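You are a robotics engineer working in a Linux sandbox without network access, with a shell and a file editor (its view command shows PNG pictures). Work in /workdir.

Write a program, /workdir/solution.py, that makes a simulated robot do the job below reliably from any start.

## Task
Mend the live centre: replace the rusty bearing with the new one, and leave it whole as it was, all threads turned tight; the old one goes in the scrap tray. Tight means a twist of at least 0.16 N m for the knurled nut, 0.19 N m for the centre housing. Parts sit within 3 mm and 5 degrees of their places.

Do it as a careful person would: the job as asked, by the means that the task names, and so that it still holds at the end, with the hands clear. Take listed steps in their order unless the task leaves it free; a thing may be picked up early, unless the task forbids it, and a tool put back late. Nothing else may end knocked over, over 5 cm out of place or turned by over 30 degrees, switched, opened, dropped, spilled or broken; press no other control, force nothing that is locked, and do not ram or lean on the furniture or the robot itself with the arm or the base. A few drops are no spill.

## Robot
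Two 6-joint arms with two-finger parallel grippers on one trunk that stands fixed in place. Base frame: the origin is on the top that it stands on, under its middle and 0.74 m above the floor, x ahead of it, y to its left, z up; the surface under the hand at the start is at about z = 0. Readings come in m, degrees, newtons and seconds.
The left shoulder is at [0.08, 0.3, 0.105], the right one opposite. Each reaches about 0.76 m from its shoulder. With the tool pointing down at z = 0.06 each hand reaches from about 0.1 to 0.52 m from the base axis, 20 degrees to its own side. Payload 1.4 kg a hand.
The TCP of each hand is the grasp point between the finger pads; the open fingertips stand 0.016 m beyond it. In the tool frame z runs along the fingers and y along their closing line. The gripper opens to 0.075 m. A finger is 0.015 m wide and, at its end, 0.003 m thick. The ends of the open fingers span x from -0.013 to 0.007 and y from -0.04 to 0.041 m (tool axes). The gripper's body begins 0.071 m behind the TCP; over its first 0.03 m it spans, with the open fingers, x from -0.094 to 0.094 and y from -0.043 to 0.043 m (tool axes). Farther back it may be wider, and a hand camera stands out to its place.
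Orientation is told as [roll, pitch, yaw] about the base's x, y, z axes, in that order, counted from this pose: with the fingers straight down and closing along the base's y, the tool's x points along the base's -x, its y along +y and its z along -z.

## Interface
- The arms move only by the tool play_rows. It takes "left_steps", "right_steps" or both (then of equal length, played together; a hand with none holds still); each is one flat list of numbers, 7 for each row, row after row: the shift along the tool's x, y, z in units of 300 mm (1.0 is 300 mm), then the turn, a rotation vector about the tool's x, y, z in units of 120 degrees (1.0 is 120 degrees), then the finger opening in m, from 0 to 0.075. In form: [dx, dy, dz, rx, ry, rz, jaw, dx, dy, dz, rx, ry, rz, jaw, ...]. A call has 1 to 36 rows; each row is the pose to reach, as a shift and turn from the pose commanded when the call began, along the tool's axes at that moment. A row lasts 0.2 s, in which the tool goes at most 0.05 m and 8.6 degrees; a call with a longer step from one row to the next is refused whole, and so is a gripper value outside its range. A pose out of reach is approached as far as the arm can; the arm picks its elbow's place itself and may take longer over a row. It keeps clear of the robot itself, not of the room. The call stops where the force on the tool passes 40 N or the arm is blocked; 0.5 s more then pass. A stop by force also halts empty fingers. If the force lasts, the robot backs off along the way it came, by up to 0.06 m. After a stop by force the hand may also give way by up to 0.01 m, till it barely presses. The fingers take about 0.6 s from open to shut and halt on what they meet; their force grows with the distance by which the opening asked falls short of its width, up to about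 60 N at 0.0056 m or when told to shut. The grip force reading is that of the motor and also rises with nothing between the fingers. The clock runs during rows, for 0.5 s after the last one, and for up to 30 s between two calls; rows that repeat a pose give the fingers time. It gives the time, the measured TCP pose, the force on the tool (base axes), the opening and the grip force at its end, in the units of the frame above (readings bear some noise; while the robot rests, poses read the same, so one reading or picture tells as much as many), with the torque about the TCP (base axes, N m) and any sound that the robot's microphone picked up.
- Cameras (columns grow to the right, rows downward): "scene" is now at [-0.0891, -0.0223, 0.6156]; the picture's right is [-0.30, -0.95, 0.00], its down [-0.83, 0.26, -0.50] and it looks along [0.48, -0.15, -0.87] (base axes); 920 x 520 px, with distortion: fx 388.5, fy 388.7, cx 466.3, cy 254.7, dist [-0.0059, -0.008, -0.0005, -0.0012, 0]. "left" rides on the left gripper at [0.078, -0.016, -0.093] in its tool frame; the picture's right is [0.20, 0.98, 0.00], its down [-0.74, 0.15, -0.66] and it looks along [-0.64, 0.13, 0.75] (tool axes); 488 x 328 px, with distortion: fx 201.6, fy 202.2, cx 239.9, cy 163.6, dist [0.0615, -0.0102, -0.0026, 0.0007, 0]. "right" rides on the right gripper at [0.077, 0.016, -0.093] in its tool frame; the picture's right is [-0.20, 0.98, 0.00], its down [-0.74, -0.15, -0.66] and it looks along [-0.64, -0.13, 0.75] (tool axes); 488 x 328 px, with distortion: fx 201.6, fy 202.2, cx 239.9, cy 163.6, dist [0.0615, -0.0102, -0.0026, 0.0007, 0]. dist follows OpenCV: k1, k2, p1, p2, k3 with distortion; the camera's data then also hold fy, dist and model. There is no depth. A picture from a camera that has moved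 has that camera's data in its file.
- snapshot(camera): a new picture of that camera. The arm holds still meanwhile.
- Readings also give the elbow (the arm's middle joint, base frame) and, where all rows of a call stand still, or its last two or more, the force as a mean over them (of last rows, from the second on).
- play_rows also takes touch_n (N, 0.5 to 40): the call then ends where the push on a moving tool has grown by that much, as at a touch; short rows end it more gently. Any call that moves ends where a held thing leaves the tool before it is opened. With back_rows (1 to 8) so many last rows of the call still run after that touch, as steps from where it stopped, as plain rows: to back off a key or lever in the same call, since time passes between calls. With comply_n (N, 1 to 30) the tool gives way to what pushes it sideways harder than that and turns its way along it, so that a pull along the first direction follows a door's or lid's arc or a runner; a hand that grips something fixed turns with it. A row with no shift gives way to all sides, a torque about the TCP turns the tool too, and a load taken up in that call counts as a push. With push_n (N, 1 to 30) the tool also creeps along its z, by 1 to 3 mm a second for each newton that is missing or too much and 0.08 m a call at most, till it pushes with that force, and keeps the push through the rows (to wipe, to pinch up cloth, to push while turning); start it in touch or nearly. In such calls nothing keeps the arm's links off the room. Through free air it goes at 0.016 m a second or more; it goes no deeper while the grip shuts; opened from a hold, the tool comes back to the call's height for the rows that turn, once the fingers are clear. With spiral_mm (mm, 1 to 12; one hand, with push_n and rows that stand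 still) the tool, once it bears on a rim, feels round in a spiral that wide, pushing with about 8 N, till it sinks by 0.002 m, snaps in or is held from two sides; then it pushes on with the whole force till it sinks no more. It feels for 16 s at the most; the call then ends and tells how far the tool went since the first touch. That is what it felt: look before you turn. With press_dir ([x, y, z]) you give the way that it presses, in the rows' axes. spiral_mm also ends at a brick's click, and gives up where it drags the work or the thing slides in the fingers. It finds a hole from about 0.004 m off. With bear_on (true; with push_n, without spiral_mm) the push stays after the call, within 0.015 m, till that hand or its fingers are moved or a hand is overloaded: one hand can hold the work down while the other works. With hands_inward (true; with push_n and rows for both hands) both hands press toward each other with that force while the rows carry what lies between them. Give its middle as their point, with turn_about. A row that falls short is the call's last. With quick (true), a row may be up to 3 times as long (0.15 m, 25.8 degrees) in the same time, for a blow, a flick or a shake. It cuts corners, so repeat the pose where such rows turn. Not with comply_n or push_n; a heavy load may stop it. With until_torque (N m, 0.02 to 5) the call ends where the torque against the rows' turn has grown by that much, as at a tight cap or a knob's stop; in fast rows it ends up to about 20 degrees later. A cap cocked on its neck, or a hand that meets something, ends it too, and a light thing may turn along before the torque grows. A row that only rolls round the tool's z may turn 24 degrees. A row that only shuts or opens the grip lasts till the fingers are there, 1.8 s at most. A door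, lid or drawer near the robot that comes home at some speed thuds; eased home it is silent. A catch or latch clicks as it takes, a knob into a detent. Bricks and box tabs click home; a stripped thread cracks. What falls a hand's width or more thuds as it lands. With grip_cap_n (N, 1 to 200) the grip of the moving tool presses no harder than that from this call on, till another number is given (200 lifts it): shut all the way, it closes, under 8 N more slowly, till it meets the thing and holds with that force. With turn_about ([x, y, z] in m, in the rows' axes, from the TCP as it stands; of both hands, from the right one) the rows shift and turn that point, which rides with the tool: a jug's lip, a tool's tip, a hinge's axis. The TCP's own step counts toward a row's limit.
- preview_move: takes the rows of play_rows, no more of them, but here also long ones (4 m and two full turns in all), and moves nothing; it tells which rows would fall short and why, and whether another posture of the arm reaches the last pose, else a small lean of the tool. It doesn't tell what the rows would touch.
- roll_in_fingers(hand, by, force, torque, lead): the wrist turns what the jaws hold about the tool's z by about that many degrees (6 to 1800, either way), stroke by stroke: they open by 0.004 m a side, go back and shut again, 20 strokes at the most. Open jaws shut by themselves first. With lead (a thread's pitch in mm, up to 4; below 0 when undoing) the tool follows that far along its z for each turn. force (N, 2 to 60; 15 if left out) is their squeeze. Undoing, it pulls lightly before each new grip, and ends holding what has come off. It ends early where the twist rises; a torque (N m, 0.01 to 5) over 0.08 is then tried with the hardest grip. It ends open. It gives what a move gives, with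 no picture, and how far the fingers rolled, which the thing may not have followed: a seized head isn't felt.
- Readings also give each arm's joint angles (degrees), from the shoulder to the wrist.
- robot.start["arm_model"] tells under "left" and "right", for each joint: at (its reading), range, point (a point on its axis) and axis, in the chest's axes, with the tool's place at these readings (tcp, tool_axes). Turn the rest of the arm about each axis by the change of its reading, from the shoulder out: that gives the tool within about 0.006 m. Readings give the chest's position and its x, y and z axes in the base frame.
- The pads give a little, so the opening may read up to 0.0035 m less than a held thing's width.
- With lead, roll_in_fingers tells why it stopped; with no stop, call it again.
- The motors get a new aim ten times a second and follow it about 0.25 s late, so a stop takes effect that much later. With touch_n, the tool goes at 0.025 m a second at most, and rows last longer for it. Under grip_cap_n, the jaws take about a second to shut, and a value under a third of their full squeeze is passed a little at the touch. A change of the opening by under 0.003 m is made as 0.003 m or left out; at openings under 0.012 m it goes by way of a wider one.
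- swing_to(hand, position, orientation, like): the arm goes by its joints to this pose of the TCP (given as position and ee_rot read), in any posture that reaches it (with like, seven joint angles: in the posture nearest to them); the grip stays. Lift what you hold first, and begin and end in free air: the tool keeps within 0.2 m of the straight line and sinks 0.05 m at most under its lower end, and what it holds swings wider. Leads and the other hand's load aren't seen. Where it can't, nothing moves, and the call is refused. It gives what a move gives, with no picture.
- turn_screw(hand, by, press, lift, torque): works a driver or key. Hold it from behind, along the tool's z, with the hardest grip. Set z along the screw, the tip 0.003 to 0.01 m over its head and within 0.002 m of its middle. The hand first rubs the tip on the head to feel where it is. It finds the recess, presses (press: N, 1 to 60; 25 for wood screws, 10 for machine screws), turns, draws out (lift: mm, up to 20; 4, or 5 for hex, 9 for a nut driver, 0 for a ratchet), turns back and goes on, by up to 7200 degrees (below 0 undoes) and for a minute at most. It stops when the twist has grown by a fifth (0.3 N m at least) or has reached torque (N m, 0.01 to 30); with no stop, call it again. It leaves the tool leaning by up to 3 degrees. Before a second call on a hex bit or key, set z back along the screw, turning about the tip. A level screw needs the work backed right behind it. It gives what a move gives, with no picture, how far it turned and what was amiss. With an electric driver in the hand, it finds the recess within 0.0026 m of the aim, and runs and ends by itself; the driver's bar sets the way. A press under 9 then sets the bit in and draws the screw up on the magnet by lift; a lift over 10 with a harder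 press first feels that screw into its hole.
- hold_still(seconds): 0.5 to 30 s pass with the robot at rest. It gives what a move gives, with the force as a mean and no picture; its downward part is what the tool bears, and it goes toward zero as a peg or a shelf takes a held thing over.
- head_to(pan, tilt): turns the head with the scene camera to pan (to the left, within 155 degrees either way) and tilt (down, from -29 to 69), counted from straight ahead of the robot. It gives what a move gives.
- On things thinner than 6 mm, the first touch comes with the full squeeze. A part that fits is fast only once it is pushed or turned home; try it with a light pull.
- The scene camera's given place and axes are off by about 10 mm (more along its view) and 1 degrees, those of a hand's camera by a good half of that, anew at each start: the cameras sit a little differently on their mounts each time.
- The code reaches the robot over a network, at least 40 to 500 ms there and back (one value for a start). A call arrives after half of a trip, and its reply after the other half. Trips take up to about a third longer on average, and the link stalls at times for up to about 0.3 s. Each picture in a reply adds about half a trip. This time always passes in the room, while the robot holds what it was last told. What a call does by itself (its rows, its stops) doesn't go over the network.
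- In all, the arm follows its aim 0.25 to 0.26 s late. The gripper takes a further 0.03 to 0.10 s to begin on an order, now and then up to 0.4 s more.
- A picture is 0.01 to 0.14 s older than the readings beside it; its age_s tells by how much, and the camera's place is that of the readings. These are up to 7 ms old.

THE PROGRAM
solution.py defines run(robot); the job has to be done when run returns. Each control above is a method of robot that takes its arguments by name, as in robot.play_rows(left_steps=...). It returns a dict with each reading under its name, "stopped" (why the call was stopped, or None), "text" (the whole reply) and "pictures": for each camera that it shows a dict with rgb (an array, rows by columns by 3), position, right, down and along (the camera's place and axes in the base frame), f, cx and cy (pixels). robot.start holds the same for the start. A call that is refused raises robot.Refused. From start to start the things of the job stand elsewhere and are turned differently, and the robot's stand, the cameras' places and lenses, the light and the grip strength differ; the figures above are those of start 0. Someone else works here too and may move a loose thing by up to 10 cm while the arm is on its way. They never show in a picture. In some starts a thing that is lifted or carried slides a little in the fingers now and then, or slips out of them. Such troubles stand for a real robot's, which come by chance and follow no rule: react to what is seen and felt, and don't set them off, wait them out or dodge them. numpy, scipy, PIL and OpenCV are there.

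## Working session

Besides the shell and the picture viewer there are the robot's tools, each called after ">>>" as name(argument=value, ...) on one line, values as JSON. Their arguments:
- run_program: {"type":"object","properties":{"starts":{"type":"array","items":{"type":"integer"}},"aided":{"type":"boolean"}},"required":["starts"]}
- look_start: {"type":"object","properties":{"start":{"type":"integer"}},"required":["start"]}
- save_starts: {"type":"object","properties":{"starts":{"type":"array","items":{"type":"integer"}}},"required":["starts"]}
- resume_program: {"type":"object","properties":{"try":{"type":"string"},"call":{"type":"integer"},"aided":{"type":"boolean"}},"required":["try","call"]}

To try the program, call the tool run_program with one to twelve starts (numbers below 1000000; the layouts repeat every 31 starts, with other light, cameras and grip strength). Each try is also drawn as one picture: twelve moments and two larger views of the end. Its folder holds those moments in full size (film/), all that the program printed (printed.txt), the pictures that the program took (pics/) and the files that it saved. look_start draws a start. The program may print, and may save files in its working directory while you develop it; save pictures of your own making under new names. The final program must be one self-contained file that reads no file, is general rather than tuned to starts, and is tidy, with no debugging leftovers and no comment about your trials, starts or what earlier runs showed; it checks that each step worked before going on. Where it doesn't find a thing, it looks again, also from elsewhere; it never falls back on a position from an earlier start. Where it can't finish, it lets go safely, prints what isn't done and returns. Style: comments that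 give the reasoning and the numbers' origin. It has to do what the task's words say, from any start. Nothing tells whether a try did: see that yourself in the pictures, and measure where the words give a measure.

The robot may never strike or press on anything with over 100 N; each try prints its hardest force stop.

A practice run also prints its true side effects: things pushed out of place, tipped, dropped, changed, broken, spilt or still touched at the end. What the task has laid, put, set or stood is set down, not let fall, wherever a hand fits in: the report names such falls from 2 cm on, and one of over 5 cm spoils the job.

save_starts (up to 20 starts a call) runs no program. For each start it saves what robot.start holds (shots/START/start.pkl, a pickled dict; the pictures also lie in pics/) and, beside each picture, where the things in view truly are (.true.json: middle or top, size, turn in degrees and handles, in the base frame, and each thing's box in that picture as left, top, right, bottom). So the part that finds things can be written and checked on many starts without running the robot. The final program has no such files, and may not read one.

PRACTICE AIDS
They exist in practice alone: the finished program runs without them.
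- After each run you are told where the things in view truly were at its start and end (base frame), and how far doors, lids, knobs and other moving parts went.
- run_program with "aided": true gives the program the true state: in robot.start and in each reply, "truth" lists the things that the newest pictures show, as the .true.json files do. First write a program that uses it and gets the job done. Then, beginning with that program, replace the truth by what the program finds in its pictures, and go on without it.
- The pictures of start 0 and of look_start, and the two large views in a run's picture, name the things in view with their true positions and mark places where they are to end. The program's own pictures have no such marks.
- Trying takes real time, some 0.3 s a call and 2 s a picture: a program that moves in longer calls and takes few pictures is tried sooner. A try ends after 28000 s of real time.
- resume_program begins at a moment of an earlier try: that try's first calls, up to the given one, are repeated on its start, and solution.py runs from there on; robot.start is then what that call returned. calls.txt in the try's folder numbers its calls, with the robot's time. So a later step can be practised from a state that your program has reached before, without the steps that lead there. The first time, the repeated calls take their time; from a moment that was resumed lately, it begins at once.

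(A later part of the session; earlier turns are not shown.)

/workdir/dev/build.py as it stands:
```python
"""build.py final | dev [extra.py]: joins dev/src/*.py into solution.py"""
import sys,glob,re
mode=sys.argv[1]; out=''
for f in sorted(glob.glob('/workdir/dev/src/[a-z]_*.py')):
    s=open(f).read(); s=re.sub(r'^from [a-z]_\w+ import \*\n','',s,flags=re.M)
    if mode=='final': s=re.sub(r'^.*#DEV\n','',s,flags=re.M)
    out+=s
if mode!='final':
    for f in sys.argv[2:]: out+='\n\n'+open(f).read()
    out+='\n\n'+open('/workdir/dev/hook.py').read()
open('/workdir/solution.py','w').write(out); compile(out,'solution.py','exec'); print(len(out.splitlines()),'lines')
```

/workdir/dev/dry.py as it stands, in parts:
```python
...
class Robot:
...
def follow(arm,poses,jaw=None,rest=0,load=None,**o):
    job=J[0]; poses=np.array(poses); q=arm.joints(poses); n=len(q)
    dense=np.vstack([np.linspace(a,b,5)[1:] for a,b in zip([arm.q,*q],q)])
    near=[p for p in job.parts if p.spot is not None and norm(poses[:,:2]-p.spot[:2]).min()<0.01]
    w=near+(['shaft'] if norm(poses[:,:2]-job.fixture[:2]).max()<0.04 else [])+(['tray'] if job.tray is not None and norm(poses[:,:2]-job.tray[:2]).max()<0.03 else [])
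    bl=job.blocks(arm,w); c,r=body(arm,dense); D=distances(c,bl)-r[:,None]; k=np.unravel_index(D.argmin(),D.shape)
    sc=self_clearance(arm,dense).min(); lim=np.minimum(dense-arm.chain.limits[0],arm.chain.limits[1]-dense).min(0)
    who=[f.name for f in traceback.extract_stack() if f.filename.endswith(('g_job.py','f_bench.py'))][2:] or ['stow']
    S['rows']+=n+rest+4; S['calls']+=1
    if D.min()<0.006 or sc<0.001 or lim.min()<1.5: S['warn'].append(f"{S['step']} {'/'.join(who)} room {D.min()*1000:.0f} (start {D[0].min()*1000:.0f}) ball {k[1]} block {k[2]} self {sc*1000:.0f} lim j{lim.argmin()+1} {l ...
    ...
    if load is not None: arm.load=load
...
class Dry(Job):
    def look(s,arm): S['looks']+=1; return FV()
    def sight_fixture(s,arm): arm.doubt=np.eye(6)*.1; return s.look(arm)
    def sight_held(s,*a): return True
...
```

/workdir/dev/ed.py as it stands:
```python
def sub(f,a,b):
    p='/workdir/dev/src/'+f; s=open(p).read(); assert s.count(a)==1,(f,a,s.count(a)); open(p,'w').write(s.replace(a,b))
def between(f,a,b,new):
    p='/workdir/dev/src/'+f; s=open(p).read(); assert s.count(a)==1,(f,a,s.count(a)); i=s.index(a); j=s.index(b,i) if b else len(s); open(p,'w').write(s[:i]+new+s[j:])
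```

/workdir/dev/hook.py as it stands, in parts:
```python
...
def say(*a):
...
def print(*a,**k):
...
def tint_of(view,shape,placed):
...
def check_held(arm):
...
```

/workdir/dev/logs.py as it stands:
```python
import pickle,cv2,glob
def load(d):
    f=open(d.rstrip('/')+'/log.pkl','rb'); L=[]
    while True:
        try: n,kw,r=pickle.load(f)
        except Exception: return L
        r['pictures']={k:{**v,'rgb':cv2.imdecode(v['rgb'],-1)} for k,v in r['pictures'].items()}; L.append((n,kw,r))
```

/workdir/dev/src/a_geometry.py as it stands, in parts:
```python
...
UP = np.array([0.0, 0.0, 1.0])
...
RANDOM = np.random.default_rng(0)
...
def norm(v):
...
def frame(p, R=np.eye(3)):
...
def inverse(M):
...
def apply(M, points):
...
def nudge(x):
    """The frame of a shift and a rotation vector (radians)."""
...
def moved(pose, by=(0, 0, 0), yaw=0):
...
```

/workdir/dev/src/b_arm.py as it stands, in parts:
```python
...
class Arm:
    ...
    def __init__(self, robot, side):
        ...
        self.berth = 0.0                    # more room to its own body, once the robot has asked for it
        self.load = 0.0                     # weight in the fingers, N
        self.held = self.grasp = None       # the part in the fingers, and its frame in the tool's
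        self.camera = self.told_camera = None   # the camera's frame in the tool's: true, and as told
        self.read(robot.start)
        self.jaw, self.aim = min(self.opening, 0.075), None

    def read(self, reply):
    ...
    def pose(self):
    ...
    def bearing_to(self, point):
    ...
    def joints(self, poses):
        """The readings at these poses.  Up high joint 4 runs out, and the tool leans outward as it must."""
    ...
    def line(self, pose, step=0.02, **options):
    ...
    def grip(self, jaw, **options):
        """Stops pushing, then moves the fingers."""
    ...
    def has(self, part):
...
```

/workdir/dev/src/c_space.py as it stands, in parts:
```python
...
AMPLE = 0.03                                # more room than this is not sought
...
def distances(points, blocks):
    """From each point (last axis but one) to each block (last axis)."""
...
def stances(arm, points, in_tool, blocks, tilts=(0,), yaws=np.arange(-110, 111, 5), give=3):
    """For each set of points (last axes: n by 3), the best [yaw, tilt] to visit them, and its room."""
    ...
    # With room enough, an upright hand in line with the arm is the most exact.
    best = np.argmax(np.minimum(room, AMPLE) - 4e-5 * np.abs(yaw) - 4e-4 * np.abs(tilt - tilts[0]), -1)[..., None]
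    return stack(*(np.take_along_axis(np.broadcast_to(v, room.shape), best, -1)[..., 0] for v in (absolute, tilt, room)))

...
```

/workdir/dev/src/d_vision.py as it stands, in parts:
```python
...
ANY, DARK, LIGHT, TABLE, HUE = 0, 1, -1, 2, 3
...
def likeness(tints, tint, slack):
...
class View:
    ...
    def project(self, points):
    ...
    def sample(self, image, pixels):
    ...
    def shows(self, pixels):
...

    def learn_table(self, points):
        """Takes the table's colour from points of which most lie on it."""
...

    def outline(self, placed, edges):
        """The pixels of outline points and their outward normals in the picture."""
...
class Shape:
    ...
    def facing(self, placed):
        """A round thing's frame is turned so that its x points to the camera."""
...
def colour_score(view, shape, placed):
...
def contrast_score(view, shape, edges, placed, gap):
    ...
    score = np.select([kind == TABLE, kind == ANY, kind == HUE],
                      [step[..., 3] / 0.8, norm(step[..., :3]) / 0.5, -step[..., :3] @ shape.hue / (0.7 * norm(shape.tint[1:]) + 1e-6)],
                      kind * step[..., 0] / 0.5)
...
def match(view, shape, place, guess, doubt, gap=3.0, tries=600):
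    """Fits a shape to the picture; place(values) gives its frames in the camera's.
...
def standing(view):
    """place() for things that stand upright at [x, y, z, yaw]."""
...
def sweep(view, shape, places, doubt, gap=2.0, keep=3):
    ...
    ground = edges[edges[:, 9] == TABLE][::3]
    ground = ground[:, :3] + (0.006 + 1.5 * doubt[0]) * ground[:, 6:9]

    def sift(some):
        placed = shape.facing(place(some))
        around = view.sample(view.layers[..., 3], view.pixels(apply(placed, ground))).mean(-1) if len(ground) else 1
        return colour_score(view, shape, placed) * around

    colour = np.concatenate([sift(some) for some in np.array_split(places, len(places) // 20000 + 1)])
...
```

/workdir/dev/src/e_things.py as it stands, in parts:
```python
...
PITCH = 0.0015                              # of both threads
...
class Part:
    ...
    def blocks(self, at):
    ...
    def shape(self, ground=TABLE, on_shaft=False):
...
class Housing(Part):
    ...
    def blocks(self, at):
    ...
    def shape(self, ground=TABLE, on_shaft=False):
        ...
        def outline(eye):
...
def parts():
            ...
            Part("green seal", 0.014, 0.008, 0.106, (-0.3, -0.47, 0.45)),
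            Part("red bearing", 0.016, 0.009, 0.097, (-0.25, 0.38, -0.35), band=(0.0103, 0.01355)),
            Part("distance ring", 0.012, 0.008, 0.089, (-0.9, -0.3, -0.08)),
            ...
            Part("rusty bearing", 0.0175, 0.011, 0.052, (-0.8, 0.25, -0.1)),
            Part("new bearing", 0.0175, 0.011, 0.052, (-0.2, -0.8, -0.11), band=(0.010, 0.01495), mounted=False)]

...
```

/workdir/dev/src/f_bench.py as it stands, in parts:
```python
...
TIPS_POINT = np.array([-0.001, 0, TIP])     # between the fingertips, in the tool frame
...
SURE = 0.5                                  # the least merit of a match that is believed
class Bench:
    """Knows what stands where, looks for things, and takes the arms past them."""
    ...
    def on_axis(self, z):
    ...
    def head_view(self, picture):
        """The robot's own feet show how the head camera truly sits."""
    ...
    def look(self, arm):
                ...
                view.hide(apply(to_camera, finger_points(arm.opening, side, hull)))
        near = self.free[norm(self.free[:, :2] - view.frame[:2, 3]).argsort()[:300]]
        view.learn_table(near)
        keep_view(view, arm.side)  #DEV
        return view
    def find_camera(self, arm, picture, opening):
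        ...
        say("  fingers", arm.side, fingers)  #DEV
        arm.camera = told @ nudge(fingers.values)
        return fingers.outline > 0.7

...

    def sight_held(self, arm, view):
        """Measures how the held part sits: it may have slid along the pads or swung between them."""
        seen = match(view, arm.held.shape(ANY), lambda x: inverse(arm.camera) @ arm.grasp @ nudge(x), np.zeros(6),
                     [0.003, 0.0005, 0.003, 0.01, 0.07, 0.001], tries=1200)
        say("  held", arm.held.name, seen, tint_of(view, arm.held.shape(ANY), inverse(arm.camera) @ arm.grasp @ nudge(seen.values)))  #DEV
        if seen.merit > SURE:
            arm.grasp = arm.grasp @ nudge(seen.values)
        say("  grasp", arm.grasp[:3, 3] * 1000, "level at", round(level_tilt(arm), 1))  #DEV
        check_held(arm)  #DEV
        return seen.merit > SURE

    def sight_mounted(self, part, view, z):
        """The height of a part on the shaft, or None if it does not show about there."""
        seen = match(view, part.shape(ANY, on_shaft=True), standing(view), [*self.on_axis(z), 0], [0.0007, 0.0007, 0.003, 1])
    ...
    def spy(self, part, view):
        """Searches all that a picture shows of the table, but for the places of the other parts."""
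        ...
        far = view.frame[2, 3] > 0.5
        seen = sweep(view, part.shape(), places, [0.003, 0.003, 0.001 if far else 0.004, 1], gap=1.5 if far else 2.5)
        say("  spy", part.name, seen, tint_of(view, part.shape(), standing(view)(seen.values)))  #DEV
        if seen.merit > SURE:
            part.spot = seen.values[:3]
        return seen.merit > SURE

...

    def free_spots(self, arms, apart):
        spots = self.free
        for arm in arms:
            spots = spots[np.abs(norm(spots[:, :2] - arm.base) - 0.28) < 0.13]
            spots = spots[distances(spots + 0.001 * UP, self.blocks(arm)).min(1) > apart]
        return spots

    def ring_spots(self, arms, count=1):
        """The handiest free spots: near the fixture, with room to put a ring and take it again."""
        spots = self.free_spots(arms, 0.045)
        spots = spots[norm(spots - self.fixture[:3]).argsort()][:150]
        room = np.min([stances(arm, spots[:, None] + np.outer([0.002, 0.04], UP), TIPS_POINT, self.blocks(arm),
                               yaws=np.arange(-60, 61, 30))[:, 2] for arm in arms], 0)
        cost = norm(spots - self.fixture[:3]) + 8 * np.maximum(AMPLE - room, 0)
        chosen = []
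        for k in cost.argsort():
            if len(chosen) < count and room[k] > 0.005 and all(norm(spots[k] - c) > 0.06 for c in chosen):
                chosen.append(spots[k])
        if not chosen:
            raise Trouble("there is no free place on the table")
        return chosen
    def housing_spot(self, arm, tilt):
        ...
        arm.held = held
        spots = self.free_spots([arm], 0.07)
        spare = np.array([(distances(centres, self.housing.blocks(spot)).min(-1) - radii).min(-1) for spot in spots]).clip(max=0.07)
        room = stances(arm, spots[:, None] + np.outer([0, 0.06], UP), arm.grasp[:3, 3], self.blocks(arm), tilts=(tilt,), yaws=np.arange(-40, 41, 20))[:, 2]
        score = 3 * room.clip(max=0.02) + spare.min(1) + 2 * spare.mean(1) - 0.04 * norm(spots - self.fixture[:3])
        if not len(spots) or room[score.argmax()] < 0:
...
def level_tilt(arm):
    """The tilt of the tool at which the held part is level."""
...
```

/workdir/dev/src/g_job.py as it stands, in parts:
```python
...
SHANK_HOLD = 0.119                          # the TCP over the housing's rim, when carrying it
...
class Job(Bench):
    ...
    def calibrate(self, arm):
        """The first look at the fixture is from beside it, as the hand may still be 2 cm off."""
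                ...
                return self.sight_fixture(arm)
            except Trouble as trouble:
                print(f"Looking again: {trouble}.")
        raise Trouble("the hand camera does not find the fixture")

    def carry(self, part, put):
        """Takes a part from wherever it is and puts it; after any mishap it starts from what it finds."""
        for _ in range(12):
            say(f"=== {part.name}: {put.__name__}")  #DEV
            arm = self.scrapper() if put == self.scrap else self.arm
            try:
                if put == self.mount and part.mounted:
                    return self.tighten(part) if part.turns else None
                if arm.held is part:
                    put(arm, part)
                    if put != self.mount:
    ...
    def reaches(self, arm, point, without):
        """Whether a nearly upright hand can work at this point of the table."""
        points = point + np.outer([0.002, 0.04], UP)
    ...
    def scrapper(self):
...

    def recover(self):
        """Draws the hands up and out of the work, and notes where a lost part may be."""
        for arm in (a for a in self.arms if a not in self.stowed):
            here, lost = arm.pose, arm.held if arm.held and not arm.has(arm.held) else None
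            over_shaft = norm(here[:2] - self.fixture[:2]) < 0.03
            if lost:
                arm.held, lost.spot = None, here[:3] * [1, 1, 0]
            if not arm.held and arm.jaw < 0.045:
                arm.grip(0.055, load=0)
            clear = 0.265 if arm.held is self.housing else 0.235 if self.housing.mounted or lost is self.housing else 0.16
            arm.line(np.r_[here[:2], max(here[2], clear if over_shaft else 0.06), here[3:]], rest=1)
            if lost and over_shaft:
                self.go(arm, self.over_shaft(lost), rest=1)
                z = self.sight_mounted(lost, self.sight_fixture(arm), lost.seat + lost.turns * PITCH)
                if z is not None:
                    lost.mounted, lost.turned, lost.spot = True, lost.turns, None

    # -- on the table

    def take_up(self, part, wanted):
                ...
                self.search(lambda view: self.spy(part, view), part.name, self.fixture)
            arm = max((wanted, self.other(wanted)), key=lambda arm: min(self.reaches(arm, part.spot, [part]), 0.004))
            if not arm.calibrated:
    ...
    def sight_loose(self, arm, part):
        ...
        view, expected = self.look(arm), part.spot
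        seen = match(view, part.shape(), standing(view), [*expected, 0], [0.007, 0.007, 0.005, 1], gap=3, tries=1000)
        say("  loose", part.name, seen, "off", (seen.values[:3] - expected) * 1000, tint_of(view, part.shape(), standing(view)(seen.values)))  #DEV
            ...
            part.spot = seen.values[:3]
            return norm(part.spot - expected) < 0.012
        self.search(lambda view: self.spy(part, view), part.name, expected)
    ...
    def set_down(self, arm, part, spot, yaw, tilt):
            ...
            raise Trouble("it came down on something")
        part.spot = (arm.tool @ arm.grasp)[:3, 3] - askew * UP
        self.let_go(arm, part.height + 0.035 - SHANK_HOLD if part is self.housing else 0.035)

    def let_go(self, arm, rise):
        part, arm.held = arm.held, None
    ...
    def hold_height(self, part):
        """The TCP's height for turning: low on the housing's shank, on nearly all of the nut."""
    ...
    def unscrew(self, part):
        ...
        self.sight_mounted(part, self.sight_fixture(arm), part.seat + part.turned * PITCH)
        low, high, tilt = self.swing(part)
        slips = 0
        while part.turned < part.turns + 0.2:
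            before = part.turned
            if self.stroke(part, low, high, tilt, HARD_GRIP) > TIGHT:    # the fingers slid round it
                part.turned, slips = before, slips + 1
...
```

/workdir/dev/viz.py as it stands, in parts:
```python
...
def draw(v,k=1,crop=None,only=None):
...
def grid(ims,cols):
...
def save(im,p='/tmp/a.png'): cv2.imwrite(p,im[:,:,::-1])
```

View /tmp/a.png

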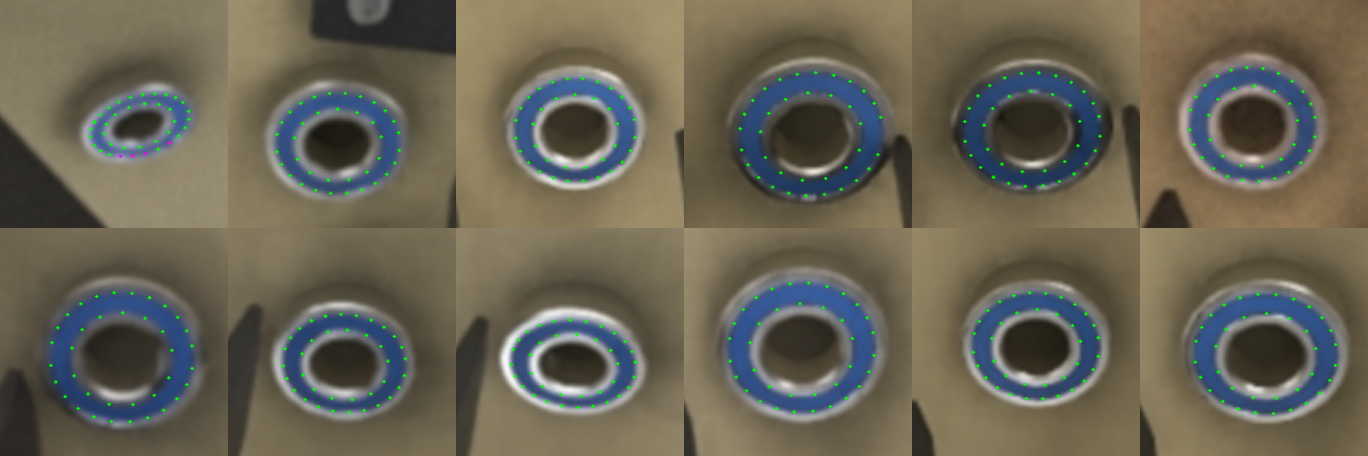

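```bash
cd /workdir; python3 - <<'E'
import sys; sys.path.insert(0,'dev')
from ed import *
sub('e_things.py','band=(0.0103, 0.01355)','band=(0.0105, 0.0133)')
sub('e_things.py','(-0.2, -0.8, -0.11), band=(0.010, 0.01495)','(-0.2, -0.88, -0.11), band=(0.0106, 0.0148)')
between('d_vision.py','    def learn_table(self, points):','    def outline(self, placed, edges):','''    def learn_table(self, points, usual=None):
        """Takes the table's colour from points of which most lie on it; too few leave the usual one."""
        pixels = self.project(points)
        pixels = pixels[self.shows(pixels)][:150]
        self.table = np.median(self.sample(self.tints, pixels), 0) if len(pixels) > 15 or usual is None else usual
        self.layers[..., :3] = self.tints - self.table
        self.layers[..., 3] = likeness(self.layers[..., :3], (-0.15, -0.01, 0), (0.55, 0.10, 0.055))

''')
sub('f_bench.py','''        near = self.free[norm(self.free[:, :2] - view.frame[:2, 3]).argsort()[:300]]
        view.learn_table(near)
''','''        view.learn_table(self.free[norm(self.free - view.frame[:3, 3]).argsort()], arm.table)
        arm.table = view.table
''')
sub('b_arm.py','''        self.read(robot.start)
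''','''        self.table = None                   # the table's colour in that camera
        self.read(robot.start)
''')
sub('f_bench.py','''        arm.camera = told @ nudge(fingers.values)
''','''        arm.camera, arm.table = told @ nudge(fingers.values), np.median(view.tints, (0, 1))
''')
between('f_bench.py','    def sight_held(self, arm, view):','    def sight_mounted','''    def sight_held(self, arm, view):
        """Measures how the held part sits: it may have slid along the pads or swung between them."""
        swing = 0.07 if arm.held is self.housing else 0.02
        seen = match(view, arm.held.shape(ANY), lambda x: inverse(arm.camera) @ arm.grasp @ nudge(x), np.zeros(6),
                     [0.003, 0.0005, 0.002, 0.005, swing, 0.001], tries=1200)
        say("  held", arm.held.name, seen, tint_of(view, arm.held.shape(ANY), inverse(arm.camera) @ arm.grasp @ nudge(seen.values)))  #DEV
        if seen.outline > 0.65:             # its colour says little in the hand's shadow
            arm.grasp = arm.grasp @ nudge(seen.values)
        say("  grasp", arm.grasp[:3, 3] * 1000, "level at", round(level_tilt(arm), 1))  #DEV
        check_held(arm)  #DEV
        return seen.outline > 0.65

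''')
sub('f_bench.py','[0.003, 0.003, 0.001 if far else 0.004, 1]','[0.003, 0.003, 0.001, 1]')
sub('f_bench.py','''            part.spot = seen.values[:3]
        return seen.merit > SURE''','''            part.spot = seen.values[:3] * [1, 1, 0]
        return seen.merit > SURE''')
sub('g_job.py','''standing(view), [*expected, 0], [0.007, 0.007, 0.005, 1]''','''standing(view), [*expected[:2], 0, 0], [0.007, 0.007, 0.0015, 1]''')
sub('g_job.py','''            return norm(part.spot - expected) < 0.012''','''            return norm(part.spot[:2] - expected[:2]) < 0.012''')
# comfortable spots
between('f_bench.py','    def ring_spots(self, arms, count=1):','        chosen = []','''    def ring_spots(self, arms, count=1):
        """The handiest free spots: near the fixture and well within reach, with room for the hand."""
        spots = self.free_spots(arms, 0.045)
        cost = norm(spots - self.fixture[:3])
        for arm in arms:
            cost += 3 * np.maximum(np.abs(norm(spots[:, :2] - arm.base) - 0.3) - 0.07, 0)
            cost += 0.01 * np.maximum(np.abs(arm.bearing_to(spots)) - 75, 0)
        spots, cost = spots[cost.argsort()][:150], np.sort(cost)[:150]
        room = np.min([stances(arm, spots[:, None] + np.outer([0.002, 0.04], UP), TIPS_POINT, self.blocks(arm),
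                               yaws=(-30, 0, 30))[:, 2] for arm in arms], 0)
        cost += 8 * np.maximum(AMPLE - room, 0)
''')
sub('c_space.py','4e-5 * np.abs(yaw) -','4e-5 * np.abs(yaw - arm.whim) -')
sub('b_arm.py','''        self.load = 0.0  ''','''        self.whim = 0.0                     # the yaw it prefers, counted from its own line
        self.load = 0.0  ''')
sub('g_job.py','''key=lambda arm: min(self.reaches(arm, part.spot, [part]), 0.004))''','''key=lambda arm: min(self.reaches(arm, part.spot, [part]), 0.008))''')
sub('g_job.py','''        """Whether a nearly upright hand can work at this point of the table."""''','''        """The room that a nearly upright hand has at this point of the table."""''')
# lift before opening
sub('g_job.py','''        part.spot = (arm.tool @ arm.grasp)[:3, 3] - askew * UP
''','''        part.spot = (arm.tool @ arm.grasp)[:3, 3] - askew * UP
        if put_in_tray:
            arm.line(moved(arm.pose, 0.002 * UP), rest=1)   # fingers that open on its floor would drag it
''') if 0 else None
between('g_job.py','    def recover(self):','    # -- on the table','''    def recover(self):
        """Draws the hands up and out of the work, and notes where a lost part may be."""
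        for arm in (a for a in self.arms if a not in self.stowed):
            here, lost = arm.pose, arm.held if arm.held and not arm.has(arm.held) else None
            over_shaft = norm(here[:2] - self.fixture[:2]) < 0.03
            arm.whim = RANDOM.uniform(-35, 35)      # the next try is not to be the same as this one
            if lost:
                arm.held, lost.spot = None, here[:3] * [1, 1, 0]
            if not arm.held and arm.jaw < 0.045:
                arm.grip(0.055, load=0)
            clear = 0.265 if arm.held is self.housing else 0.235 if self.housing.mounted or lost is self.housing else 0.16
            arm.line(np.r_[here[:2], max(here[2], clear if over_shaft else 0.06), here[3:]], rest=1)
            if lost and over_shaft:         # it is taken to be on the shaft until a look says otherwise
                lost.mounted, lost.turned = True, lost.turns
                lost.mounted = self.sight_mounted(lost, self.calibrate(arm), lost.seat + lost.turns * PITCH) is not None
                lost.spot = None if lost.mounted else lost.spot

''')
sub('g_job.py','''            say(f"=== {part.name}: {put.__name__}")  #DEV
            arm = self.scrapper() if put == self.scrap else self.arm
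            try:
''','''            say(f"=== {part.name}: {put.__name__}")  #DEV
            try:
                if mishap:
                    mishap = False
                    self.recover()
                arm = self.scrapper() if put == self.scrap else self.arm
''')
sub('g_job.py','''        for _ in range(12):
            say(f"===''','''        mishap = False
        for _ in range(12):
            say(f"===''')
sub('g_job.py','''            except Trouble as trouble:
                print(f"{part.name.capitalize()}: {trouble}; trying again.")
                self.recover()
''','''            except (Trouble, self.robot.Refused) as trouble:
                print(f"{part.name.capitalize()}: {trouble}; trying again.")
                mishap = True
''')
sub('g_job.py','''        low, high, tilt = self.swing(part)
        slips = 0
''','''        low, high, tilt = self.swing(part)
        arm.line(np.r_[self.on_axis(self.hold_height(part)), arm.pose[3], tilt])
        arm.grip(part.width + 0.016)
        slips = 0
''')
sub('g_job.py','''        self.let_go(arm, part.height + 0.035 - SHANK_HOLD if part is self.housing else 0.035)
''','''        if part is self.rusty:              # fingers that open on the tray's floor would drag it
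            arm.line(moved(arm.pose, 0.002 * UP), rest=1)
        self.let_go(arm, part.height + 0.035 - SHANK_HOLD if part is self.housing else 0.035)
''')
E
sed -i 's/arm.doubt=np.eye(6)\*.1/arm.calibrated=True/' dev/dry.py; (timeout 560 python3 dev/dry.py 0 2 4 6 8 10 12 14 16 18 20 > /tmp/w/d0.txt 2>&1 &); timeout 560 python3 dev/dry.py 1 3 5 7 9 11 13 15 17 19 21 > /tmp/w/d1.txt 2>&1; cut -c1-250 /tmp/w/d0.txt /tmp/w/d1.txt
```

```text
0 right ok t~541 calls 238 looks 43 cpu 12 swing {'cen': (-65, 60, 8), 'knu': (-110, 110, 0)} hous 26 [('cen', 'r', -45, -165), ('rus', 'r', 150, -490)]
2 right ok t~525 calls 226 looks 43 cpu 11 swing {'cen': (-115, 115, 0), 'knu': (-125, 125, 0)} hous 23 [('cen', 'r', 135, -585), ('rus', 'r', 201, -441)]
4 right ok t~517 calls 229 looks 43 cpu 11 swing {'cen': (-90, 90, 0), 'knu': (-125, 125, 0)} hous 20 [('cen', 'r', 210, -435), ('rus', 'r', 452, -383)]
       new bearing:mount take_up room 3 (start 6) ball 3 block 3 self 3 lim j3 29.1
       new bearing:mount take_up/take room 3 (start 3) ball 3 block 3 self 3 lim j3 29.1
       new bearing:mount take_up room 5 (start 5) ball 3 block 3 self 4 lim j4 26.4
       new bearing:mount mount/go/travel room 1 (start 7) ball 0 block 12 self 12 lim j4 5.3
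6 right ok t~524 calls 229 looks 43 cpu 12 swing {'cen': (-90, 90, 0), 'knu': (-125, 125, 0)} hous 20 [('cen', 'r', -150, -90), ('rus', 'r', 452, -383)]
Looking for the new bearing.
8 left FAIL new bearing:mount 'FV' object has no attribute 'shows' <module>:67 mend:23 carry:59 carry:60 take_up:99 search:240 <lambda>:99 spy:225 t~278 calls 124 looks 22 cpu 8 swing {'cen': (-120, 125, 0), 'knu': (-120, 125, 0)} hous 45 [('cen', 'l
10 right ok t~542 calls 238 looks 43 cpu 12 swing {'cen': (-65, 60, 8), 'knu': (-110, 110, 0)} hous 33 [('cen', 'r', -45, -165), ('rus', 'r', 148, -489)]
12 right ok t~513 calls 231 looks 43 cpu 11 swing {'cen': (-80, 75, 8), 'knu': (-125, 125, 0)} hous 32 [('cen', 'r', -15, -135), ('rus', 'r', 199, -490)]
    Rusty bearing: there is no free place on the table; trying again.
14 left FAIL rusty bearing:scrap recover <module>:67 mend:21 carry:59 carry:45 recover:60 t~247 calls 106 looks 17 cpu 7 swing {'cen': (-120, 125, 0), 'knu': (-120, 125, 0)} hous 76 [('cen', 'l', 210, 390)]
Looking for the new bearing.
16 right FAIL new bearing:mount 'FV' object has no attribute 'shows' <module>:67 mend:23 carry:59 carry:60 take_up:99 search:240 <lambda>:99 spy:225 t~262 calls 112 looks 19 cpu 7 swing {'cen': (-120, 120, 0), 'knu': (-120, 120, 0)} hous 32 [('cen', 
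        survey/stow/travel room 4 (start 4) ball 4 block 8 self 91 lim j4 7.2
18 right ok t~536 calls 227 looks 43 cpu 12 swing {'cen': (-120, 120, 0), 'knu': (-120, 120, 0)} hous 29 [('cen', 'r', 165, -540), ('rus', 'r', 205, -391)]
        survey/stow/travel room -11 (start -11) ball 10 block 8 self 120 lim j4 11.1
Looking for the new bearing.
20 left FAIL new bearing:mount 'FV' object has no attribute 'shows' <module>:67 mend:23 carry:59 carry:60 take_up:99 search:240 <lambda>:99 spy:225 t~263 calls 117 looks 19 cpu 7 swing {'cen': (-65, 65, 8), 'knu': (-115, 120, 0)} hous 27 [('cen', 'l'
Looking for the new bearing.
1 left FAIL new bearing:mount 'FV' object has no attribute 'shows' <module>:67 mend:23 carry:59 carry:60 take_up:99 search:240 <lambda>:99 spy:225 t~264 calls 117 looks 19 cpu 7 swing {'cen': (-65, 65, 8), 'knu': (-120, 120, 0)} hous 72 [('cen', 'l',
Looking for the new bearing.
3 left FAIL new bearing:mount 'FV' object has no attribute 'shows' <module>:67 mend:23 carry:59 carry:60 take_up:99 search:240 <lambda>:99 spy:225 t~281 calls 124 looks 22 cpu 9 swing {'cen': (-120, 125, 0), 'knu': (-120, 125, 0)} hous 79 [('cen', 'l
5 right ok t~544 calls 240 looks 43 cpu 11 swing {'cen': (-60, 60, 8), 'knu': (-105, 105, 0)} hous 26 [('cen', 'r', -15, -135), ('rus', 'r', 200, -540)]
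7 right ok t~515 calls 229 looks 43 cpu 11 swing {'cen': (-90, 90, 0), 'knu': (-125, 125, 0)} hous 33 [('cen', 'r', -15, -135), ('rus', 'r', 453, -384)]
       new bearing:mount take_up room 1 (start 13) ball 7 block 6 self 6 lim j4 24.0
       new bearing:mount take_up room -0 (start 0) ball 7 block 6 self 10 lim j3 25.1
       new bearing:mount take_up/take room -0 (start -0) ball 7 block 6 self 10 lim j3 25.1
       new bearing:mount take_up room -0 (start -0) ball 7 block 6 self 6 lim j4 23.3
9 right ok t~525 calls 227 looks 43 cpu 11 swing {'cen': (-120, 120, 0), 'knu': (-120, 120, 0)} hous 30 [('cen', 'r', -15, -135), ('rus', 'r', 204, -391)]
11 right ok t~535 calls 239 looks 43 cpu 11 swing {'cen': (-60, 60, 8), 'knu': (-110, 110, 0)} hous 26 [('cen', 'r', -45, -165), ('rus', 'r', 152, -490)]
13 right ok t~542 calls 240 looks 43 cpu 11 swing {'cen': (-60, 60, 8), 'knu': (-105, 105, 0)} hous 26 [('cen', 'r', -15, -135), ('rus', 'r', 199, -539)]
15 right ok t~541 calls 243 looks 46 cpu 12 swing {'cen': (-80, 80, 0), 'knu': (-125, 125, 0)} hous 83 [('cen', 'r', -45, -120), ('rus', 'r', 135, -457), ('new', 'l', 105, 75)]
       new bearing:mount take_up room -2 (start -2) ball 18 block 6 self 70 lim j4 47.1
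       centre housing:mount take_up_housing/go/travel room 4 (start 24) ball 4 block 1 self 4 lim j4 2.3
       centre housing:mount take_up_housing room 6 (start 6) ball 4 block 1 self 6 lim j4 10.6
17 right ok t~537 calls 239 looks 43 cpu 12 swing {'cen': (-60, 60, 8), 'knu': (-110, 110, 0)} hous 30 [('cen', 'r', -45, -165), ('rus', 'r', 153, -490)]
19 right ok t~526 calls 229 looks 43 cpu 12 swing {'cen': (-90, 90, 0), 'knu': (-125, 125, 0)} hous 20 [('cen', 'r', 345, -585), ('rus', 'r', 452, -382)]
        survey/stow/travel room -4 (start -4) ball 16 block 8 self 75 lim j4 2.4
    Rusty bearing: there is no free place on the table; trying again.
21 left FAIL rusty bearing:scrap recover <module>:67 mend:21 carry:59 carry:45 recover:60 t~250 calls 106 looks 17 cpu 7 swing {'cen': (-120, 125, 0), 'knu': (-120, 125, 0)} hous 22 [('cen', 'l', 180, 465)]
```

```bash
cd /workdir; cat > /tmp/w/headnew.py <<'E'
import sys; sys.path.insert(0,'/workdir/dev'); sys.argv=sys.argv[:1]+['x']+sys.argv[1:]
import dry,builtins,json,viz
from dry import *
from g_job import *
import f_bench
ims=[]
for k in [int(a) for a in sys.argv[2:]] or range(31):
    R=Robot(k); b=Bench(R)
    for a in b.arms: a.q=a.joints(np.r_[a.base+[0.22,0],0.41,0,65])
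    v=b.head_view(R.pic['pictures']['scene']); got=[]; builtins.say=lambda *a: got.append(a); v.drawn=[]
    b.spy(b.new,v); m=got[-1][2]; builtins.say=lambda *a:None
    sh=b.new.shape(); px=v.pixels(apply(sh.facing(standing(v)(m.values)),sh.spots))
    print(k,m,np.median(v.sample(v.layers,px),0)[:3])
    c=v.project(m.values[None,:3])[0].astype(int); ims.append(viz.draw(v,4,crop=(max(c[0]-20,0),max(c[1]-20,0),c[0]+20,c[1]+20)))
viz.save(viz.grid(ims,8))
E
python3 /tmp/w/headnew.py
```

```text
0 [0.81: o0.84 c0.54 t0.74] [0.1058, 0.0343, 0.0003, 0.0] [ 0.059 -0.66  -0.121]
1 [0.10: o0.11 c0.06 t0.71] [-0.0568, -0.4963, 0.0, 0.0] [-0.03  -0.676 -0.058]
2 [0.89: o1.00 c0.59 t0.73] [0.1868, 0.0757, 0.0001, -0.0] [ 0.016 -0.668 -0.11 ]
3 [0.00: o0.14 c0.00 t0.75] [0.2597, -0.5764, -0.0004, -0.0] [-0.137 -0.685 -0.057]
4 [1.00: o1.00 c0.83 t0.98] [0.0297, -0.1803, 0.0003, 0.0] [-0.115 -0.849 -0.116]
5 [0.82: o0.95 c0.55 t0.75] [0.1759, 0.0366, 0.0002, -0.0] [ 0.071 -0.68  -0.118]
6 [0.97: o0.97 c0.89 t0.99] [0.0194, -0.1598, 0.0002, 0.0] [-0.147 -0.883 -0.117]
7 [0.86: o0.86 c0.63 t0.86] [0.1446, -0.1993, 0.0002, 0.0] [-0.082 -0.728 -0.132]
8 [0.01: o0.18 c0.00 t0.75] [0.1504, -0.5704, 0.0003, 0.0] [-0.101 -0.68  -0.058]
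9 [0.71: o0.76 c0.47 t0.62] [0.1358, 0.1293, 0.0002, -0.0] [ 0.125 -0.594 -0.115]
10 [0.64: o0.76 c0.43 t0.62] [0.1123, -0.0745, 0.0002, 0.0] [ 0.075 -0.597 -0.118]
11 [0.95: o0.97 c0.63 t0.78] [0.157, -0.0449, 0.0002, 0.0] [ 0.014 -0.686 -0.12 ]
12 [0.84: o1.00 c0.56 t0.75] [0.2886, -0.0848, 0.0002, 0.0] [ 0.027 -0.662 -0.118]
13 [0.61: o0.62 c0.41 t0.50] [0.2581, -0.1768, 0.0001, 0.0] [ 0.103 -0.545 -0.114]
14 [0.00: o0.00 c0.01 t0.75] [0.112, -0.584, 0.0, 0.0] [-0.041 -0.68  -0.056]
15 [0.87: o0.89 c0.58 t0.79] [0.1744, -0.03, 0.0001, -0.0] [ 0.104 -0.705 -0.116]
16 [0.07: o0.08 c0.05 t0.71] [0.4359, -0.7361, 0.0, 0.0] [-0.131 -0.662 -0.058]
17 [0.55: o0.65 c0.37 t0.48] [0.2259, -0.1677, 0.0002, 0.0] [ 0.118 -0.543 -0.104]
18 [0.97: o0.97 c0.72 t0.89] [0.125, 0.1551, 0.0002, 0.0] [ 0.028 -0.752 -0.118]
19 [1.00: o1.00 c0.91 t0.99] [0.01, -0.1084, 0.0002, 0.0] [-0.119 -0.887 -0.121]
20 [0.15: o0.22 c0.10 t0.70] [-0.0556, -0.488, 0.0004, -0.0] [-0.098 -0.654 -0.058]
21 [1.00: o1.00 c0.70 t0.90] [0.1904, 0.2042, 0.0001, 0.0] [-0.02  -0.777 -0.117]
22 [0.00: o0.00 c0.01 t0.76] [0.212, -0.6, 0.0, 0.0] [-0.134 -0.688 -0.056]
23 [0.61: o0.65 c0.41 t0.54] [0.2161, -0.172, 0.0001, -0.0] [-0.064 -0.664 -0.109]
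24 [0.67: o0.68 c0.45 t0.60] [0.2387, 0.2228, 0.0001, 0.0] [ 0.171 -0.606 -0.114]
25 [0.78: o0.97 c0.52 t0.65] [0.2093, 0.0731, 0.0003, -0.0] [ 0.041 -0.611 -0.116]
26 [0.00: o0.00 c0.01 t0.76] [0.256, -0.58, 0.0, 0.0] [-0.111 -0.685 -0.057]
27 [0.82: o0.84 c0.55 t0.72] [0.1677, 0.0834, 0.0002, 0.0] [ 0.056 -0.645 -0.117]
28 [1.00: o1.00 c0.87 t0.98] [0.0738, 0.1634, 0.0002, 0.0] [-0.094 -0.869 -0.113]
29 [0.90: o1.00 c0.60 t0.79] [0.1981, 0.0843, 0.0003, 0.0] [ 0.02  -0.689 -0.118]
30 [0.95: o0.95 c0.76 t0.93] [0.0664, -0.1368, 0.0002, -0.0] [-0.061 -0.778 -0.122]
```

View /tmp/a.png

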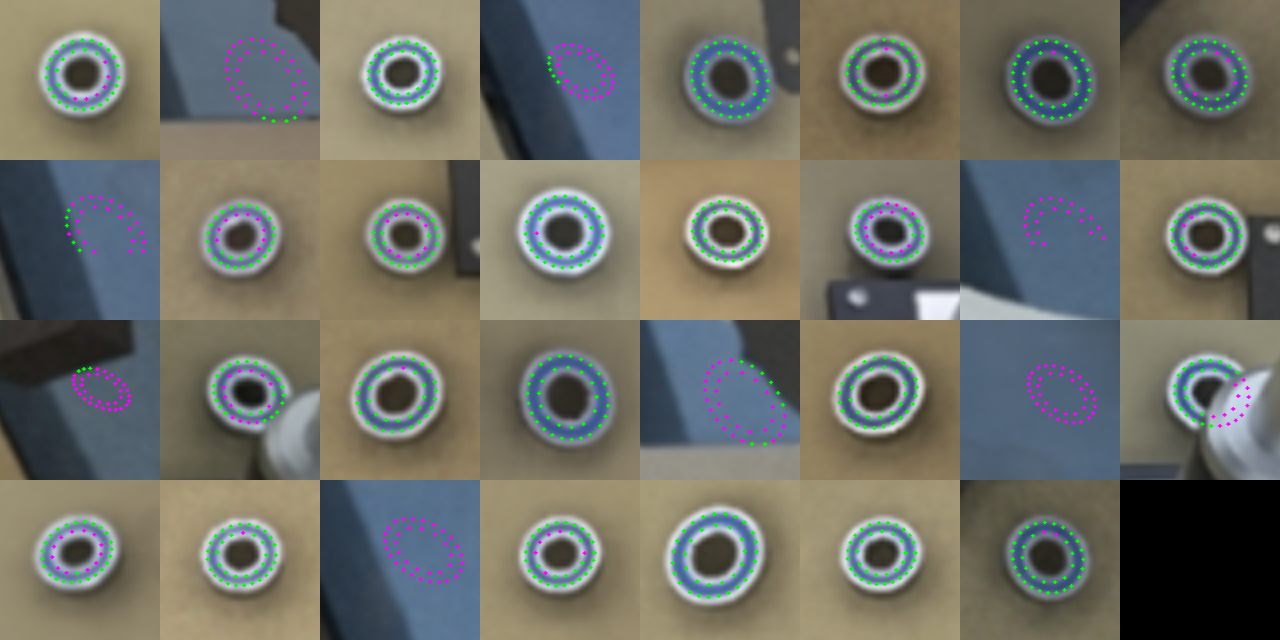

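```bash
cd /workdir; python3 - <<'E'
import sys; sys.path.insert(0,'dev')
from ed import *
sub('d_vision.py','''    ground = ground[:, :3] + (0.006 + 1.5 * doubt[0]) * ground[:, 6:9]
''','''    ground = ground[:, :3] + (0.006 + 1.5 * doubt[0]) * ground[:, 6:9] if len(ground) else shape.spots * [2.3, 2.3, 0]
''')
sub('d_vision.py','''        around = view.sample(view.layers[..., 3], view.pixels(apply(placed, ground))).mean(-1) if len(ground) else 1
        return colour_score(view, shape, placed) * around
''','''        return colour_score(view, shape, placed) * view.sample(view.layers[..., 3], view.pixels(apply(placed, ground))).mean(-1)
''')
sub('d_vision.py','(0.7 * norm(shape.tint[1:]) + 1e-6)','(0.55 * norm(shape.tint[1:]) + 1e-6)')
sub('e_things.py','(-0.2, -0.88, -0.11)','(-0.2, -0.82, -0.11)')
between('f_bench.py','    def free_spots(self, arms, apart):','        chosen = []','''    def free_spots(self, arms, apart):
        """Bare spots within reach, and how far each is from where the arms work with ease."""
        spots = self.free
        for arm in arms:
            spots = spots[np.abs(norm(spots[:, :2] - arm.base) - 0.28) < 0.13]
            spots = spots[distances(spots + 0.001 * UP, self.blocks(arm)).min(1) > apart]
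        return spots, sum(np.maximum(np.abs(norm(spots[:, :2] - arm.base) - 0.29) - 0.08, 0)
                          + 0.003 * np.maximum(np.abs(arm.bearing_to(spots)) - 80, 0) for arm in arms)

    def ring_spots(self, arms, count=1):
        """The handiest free spots: near the fixture, with room to put a ring and take it again."""
        spots, strain = self.free_spots(arms, 0.045)
        cost = norm(spots - self.fixture[:3]) + 3 * strain
        spots, cost = spots[cost.argsort()][:200], np.sort(cost)[:200]
        room = AMPLE
        for arm in arms:
            yaw, _, spare = stances(arm, spots[:, None] + np.outer([0.002, 0.04], UP), TIPS_POINT, self.blocks(arm), yaws=np.arange(-60, 61, 30)).T
            room, cost = np.minimum(room, spare), cost + 0.0007 * np.abs(yaw - arm.bearing_to(spots))
        cost += 8 * (AMPLE - room)
''')
sub('f_bench.py','''        spots = self.free_spots([arm], 0.07)
''','''        spots, strain = self.free_spots([arm], 0.07)
''')
sub('f_bench.py','''2 * spare.mean(1) - 0.04 * norm(spots - self.fixture[:3])''','''2 * spare.mean(1) - 0.04 * norm(spots - self.fixture[:3]) - 0.3 * strain''')
E
python3 /tmp/w/headnew.py | cut -c1-40 | paste - - - ; (timeout 500 python3 dev/dry.py $(seq 0 2 30) > /tmp/w/d0.txt 2>&1 &); timeout 500 python3 dev/dry.py $(seq 1 2 29) > /tmp/w/d1.txt 2>&1; sleep 20; cat /tmp/w/d0.txt /tmp/w/d1.txt | sed -E "s/calls.*swing//; s/'//g" | cut -c1-200
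```

```text
0 [0.84: o0.84 c0.73 t0.84] [0.1058, 0.0	1 [0.76: o0.76 c0.64 t0.72] [0.225, 0.27	2 [1.00: o1.00 c0.80 t0.83] [0.1868, 0.0
3 [0.86: o0.86 c0.64 t0.73] [0.205, 0.19	4 [1.00: o1.00 c0.98 t0.98] [0.0298, -0.	5 [0.97: o0.97 c0.74 t0.84] [0.176, 0.03
6 [1.00: o1.00 c1.00 t0.97] [0.0193, -0.	7 [0.89: o0.89 c0.85 t0.93] [0.1446, -0.	8 [1.00: o1.00 c0.94 t0.96] [0.1366, 0.2
9 [0.76: o0.76 c0.64 t0.72] [0.1358, 0.1	10 [0.76: o0.76 c0.58 t0.73] [0.1123, -0	11 [0.97: o0.97 c0.86 t0.87] [0.157, -0.
12 [1.00: o1.00 c0.76 t0.84] [0.2886, -0	13 [0.78: o0.78 c0.56 t0.61] [0.2586, -0	14 [0.95: o0.95 c0.95 t0.96] [0.0816, 0.
15 [0.89: o0.89 c0.79 t0.87] [0.1744, -0	16 [0.73: o0.73 c0.50 t0.60] [0.2265, 0.	17 [0.65: o0.65 c0.50 t0.59] [0.2259, -0
18 [0.97: o0.97 c0.92 t0.94] [0.125, 0.1	19 [1.00: o1.00 c1.00 t0.97] [0.01, -0.1	20 [0.59: o0.59 c0.49 t0.56] [0.3002, 0.
21 [1.00: o1.00 c0.91 t0.95] [0.1904, 0.	22 [0.76: o0.76 c0.67 t0.76] [0.1367, 0.	23 [0.65: o0.65 c0.52 t0.61] [0.2161, -0
24 [0.68: o0.68 c0.61 t0.71] [0.2387, 0.	25 [0.97: o0.97 c0.71 t0.76] [0.2093, 0.	26 [0.95: o0.95 c0.82 t0.83] [0.1326, 0.
27 [0.84: o0.84 c0.74 t0.82] [0.1677, 0.	28 [1.00: o1.00 c1.00 t0.97] [0.0739, 0.	29 [1.00: o1.00 c0.80 t0.87] [0.1981, 0.
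30 [0.95: o0.95 c0.95 t0.97] [0.0664, -0		
0 right ok t~551  {cen: (-65, 60, 8), knu: (-110, 110, 0)} hous 31 [(cen, r, 135, -690), (rus, r, 150, -490)]
2 right ok t~525  {cen: (-115, 115, 0), knu: (-125, 125, 0)} hous 23 [(cen, r, 135, -585), (rus, r, 200, -441)]
4 right ok t~516  {cen: (-90, 90, 0), knu: (-125, 125, 0)} hous 20 [(cen, r, 240, -480), (rus, r, 451, -382)]
       new bearing:mount take_up room 3 (start 7) ball 3 block 3 self 3 lim j3 29.1
       new bearing:mount take_up/take room 3 (start 3) ball 3 block 3 self 3 lim j3 29.1
       new bearing:mount take_up room 5 (start 5) ball 3 block 3 self 4 lim j4 26.4
       new bearing:mount mount/go/travel room 1 (start 7) ball 0 block 12 self 12 lim j4 5.3
6 right ok t~521  {cen: (-90, 90, 0), knu: (-125, 125, 0)} hous 27 [(cen, r, 75, 105), (rus, r, 452, -383)]
       centre housing:mount take_up_housing/go/travel room -2 (start 17) ball 23 block 1 self 32 lim j4 3.4
       centre housing:mount take_up_housing room 2 (start 2) ball 23 block 1 self 33 lim j4 9.5
8 left ok t~538  {cen: (-120, 125, 0), knu: (-120, 125, 0)} hous 20 [(cen, l, 240, 420), (rus, l, 180, -90), (rus, r, 202, -240)]
10 right ok t~548  {cen: (-65, 60, 8), knu: (-110, 110, 0)} hous 25 [(cen, r, 300, -630), (rus, r, 148, -489)]
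       centre housing:mount mount/go/travel room 6 (start 105) ball 18 block 8 self 72 lim j4 2.4
12 right ok t~520  {cen: (-80, 75, 8), knu: (-125, 125, 0)} hous 23 [(cen, r, 120, -630), (rus, r, 202, -490)]
14 left ok t~537  {cen: (-120, 125, 0), knu: (-120, 125, 0)} hous 21 [(cen, l, 225, 435), (rus, l, 75, -105), (rus, r, 201, -241)]
16 right ok t~531  {cen: (-120, 120, 0), knu: (-120, 120, 0)} hous 22 [(cen, r, 165, -540), (rus, r, 205, -391)]
        survey/stow/travel room 4 (start 4) ball 4 block 8 self 91 lim j4 7.2
18 right ok t~530  {cen: (-120, 120, 0), knu: (-120, 120, 0)} hous 23 [(cen, r, 165, -540), (rus, r, 206, -391)]
        survey/stow/travel room -11 (start -11) ball 10 block 8 self 120 lim j4 11.2
20 left ok t~529  {cen: (-65, 65, 8), knu: (-115, 120, 0)} hous 22 [(cen, l, 180, 495), (rus, l, 203, -141)]
22 left ok t~542  {cen: (-65, 65, 8), knu: (-115, 115, 0)} hous 24 [(cen, l, 135, 600), (rus, l, 203, -141)]
24 right ok t~546  {cen: (-115, 115, 0), knu: (-125, 125, 0)} hous 22 [(cen, r, 150, -600), (rus, r, 205, -443), (new, l, 105, -15)]
26 left ok t~544  {cen: (-120, 125, 0), knu: (-120, 125, 0)} hous 22 [(cen, l, 195, 480), (rus, l, 255, -15), (rus, r, 201, -240)]
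       new bearing:mount take_up room 4 (start 9) ball 8 block 6 self 32 lim j3 30.9
       new bearing:mount take_up/take room 4 (start 4) ball 8 block 6 self 32 lim j3 30.9
28 left ok t~545  {cen: (-120, 125, 0), knu: (-120, 125, 0)} hous 22 [(cen, l, 180, 480), (rus, l, 180, -90), (rus, r, 201, -241)]
       new bearing:mount take_up room 6 (start 9) ball 3 block 2 self 6 lim j3 30.8
       new bearing:mount take_up/take room 6 (start 6) ball 3 block 2 self 6 lim j3 30.8
30 right ok t~529  {cen: (-115, 115, 0), knu: (-125, 125, 0)} hous 22 [(cen, r, 420, -495), (rus, r, 381, -312)]
1 left ok t~531  {cen: (-65, 65, 8), knu: (-120, 120, 0)} hous 22 [(cen, l, 180, 510), (rus, l, 204, -142)]
3 left ok t~536  {cen: (-120, 125, 0), knu: (-120, 125, 0)} hous 20 [(cen, l, 255, 405), (rus, l, 180, -90), (rus, r, 201, -240)]
5 right ok t~545  {cen: (-60, 60, 8), knu: (-105, 105, 0)} hous 20 [(cen, r, 390, -525), (rus, r, 200, -540)]
7 right ok t~517  {cen: (-90, 90, 0), knu: (-125, 125, 0)} hous 20 [(cen, r, 240, -480), (rus, r, 452, -383)]
       new bearing:mount take_up room 1 (start 13) ball 7 block 6 self 6 lim j4 24.0
       new bearing:mount take_up room -0 (start 0) ball 7 block 6 self 10 lim j3 25.1
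       new bearing:mount take_up/take room -0 (start -0) ball 7 block 6 self 10 lim j3 25.1
       new bearing:mount take_up room -0 (start -0) ball 7 block 6 self 6 lim j4 23.3
9 right ok t~528  {cen: (-120, 120, 0), knu: (-120, 120, 0)} hous 22 [(cen, r, 165, -540), (rus, r, 205, -390)]
11 right ok t~537  {cen: (-60, 60, 8), knu: (-110, 110, 0)} hous 20 [(cen, r, 330, -420), (rus, r, 152, -490)]
13 right ok t~543  {cen: (-60, 60, 8), knu: (-105, 105, 0)} hous 25 [(cen, r, 390, -525), (rus, r, 199, -540)]
15 right ok t~543  {cen: (-80, 80, 0), knu: (-125, 125, 0)} hous 21 [(cen, r, 315, -525), (rus, r, 136, -457), (new, l, 120, 90)]
       new bearing:mount take_up room -2 (start -2) ball 18 block 6 self 70 lim j4 47.1
17 right ok t~541  {cen: (-60, 60, 8), knu: (-110, 110, 0)} hous 20 [(cen, r, 330, -540), (rus, r, 153, -490)]
19 right ok t~524  {cen: (-90, 90, 0), knu: (-125, 125, 0)} hous 20 [(cen, r, 330, -570), (rus, r, 453, -383)]
        survey/stow/travel room -4 (start -4) ball 16 block 8 self 88 lim j4 2.4
21 left ok t~543  {cen: (-120, 125, 0), knu: (-120, 125, 0)} hous 22 [(cen, l, 165, 495), (rus, l, 180, -90), (rus, r, 201, -241)]
23 right ok t~532  {cen: (-65, 60, 8), knu: (-110, 110, 0)} hous 20 [(cen, r, 330, -480), (rus, r, 149, -490)]
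25 right ok t~518  {cen: (-115, 115, 0), knu: (-125, 125, 0)} hous 20 [(cen, r, 405, -435), (rus, r, 205, -441)]
27 right ok t~519  {cen: (-120, 120, 0), knu: (-125, 125, 0)} hous 23 [(cen, r, 135, -600), (rus, r, 199, -440)]
29 right ok t~521  {cen: (-115, 115, 0), knu: (-125, 125, 0)} hous 20 [(cen, r, 390, -480), (rus, r, 200, -441)]
```

```bash
cd /workdir; python3 dev/build.py dev
```

```text
1650 lines
```

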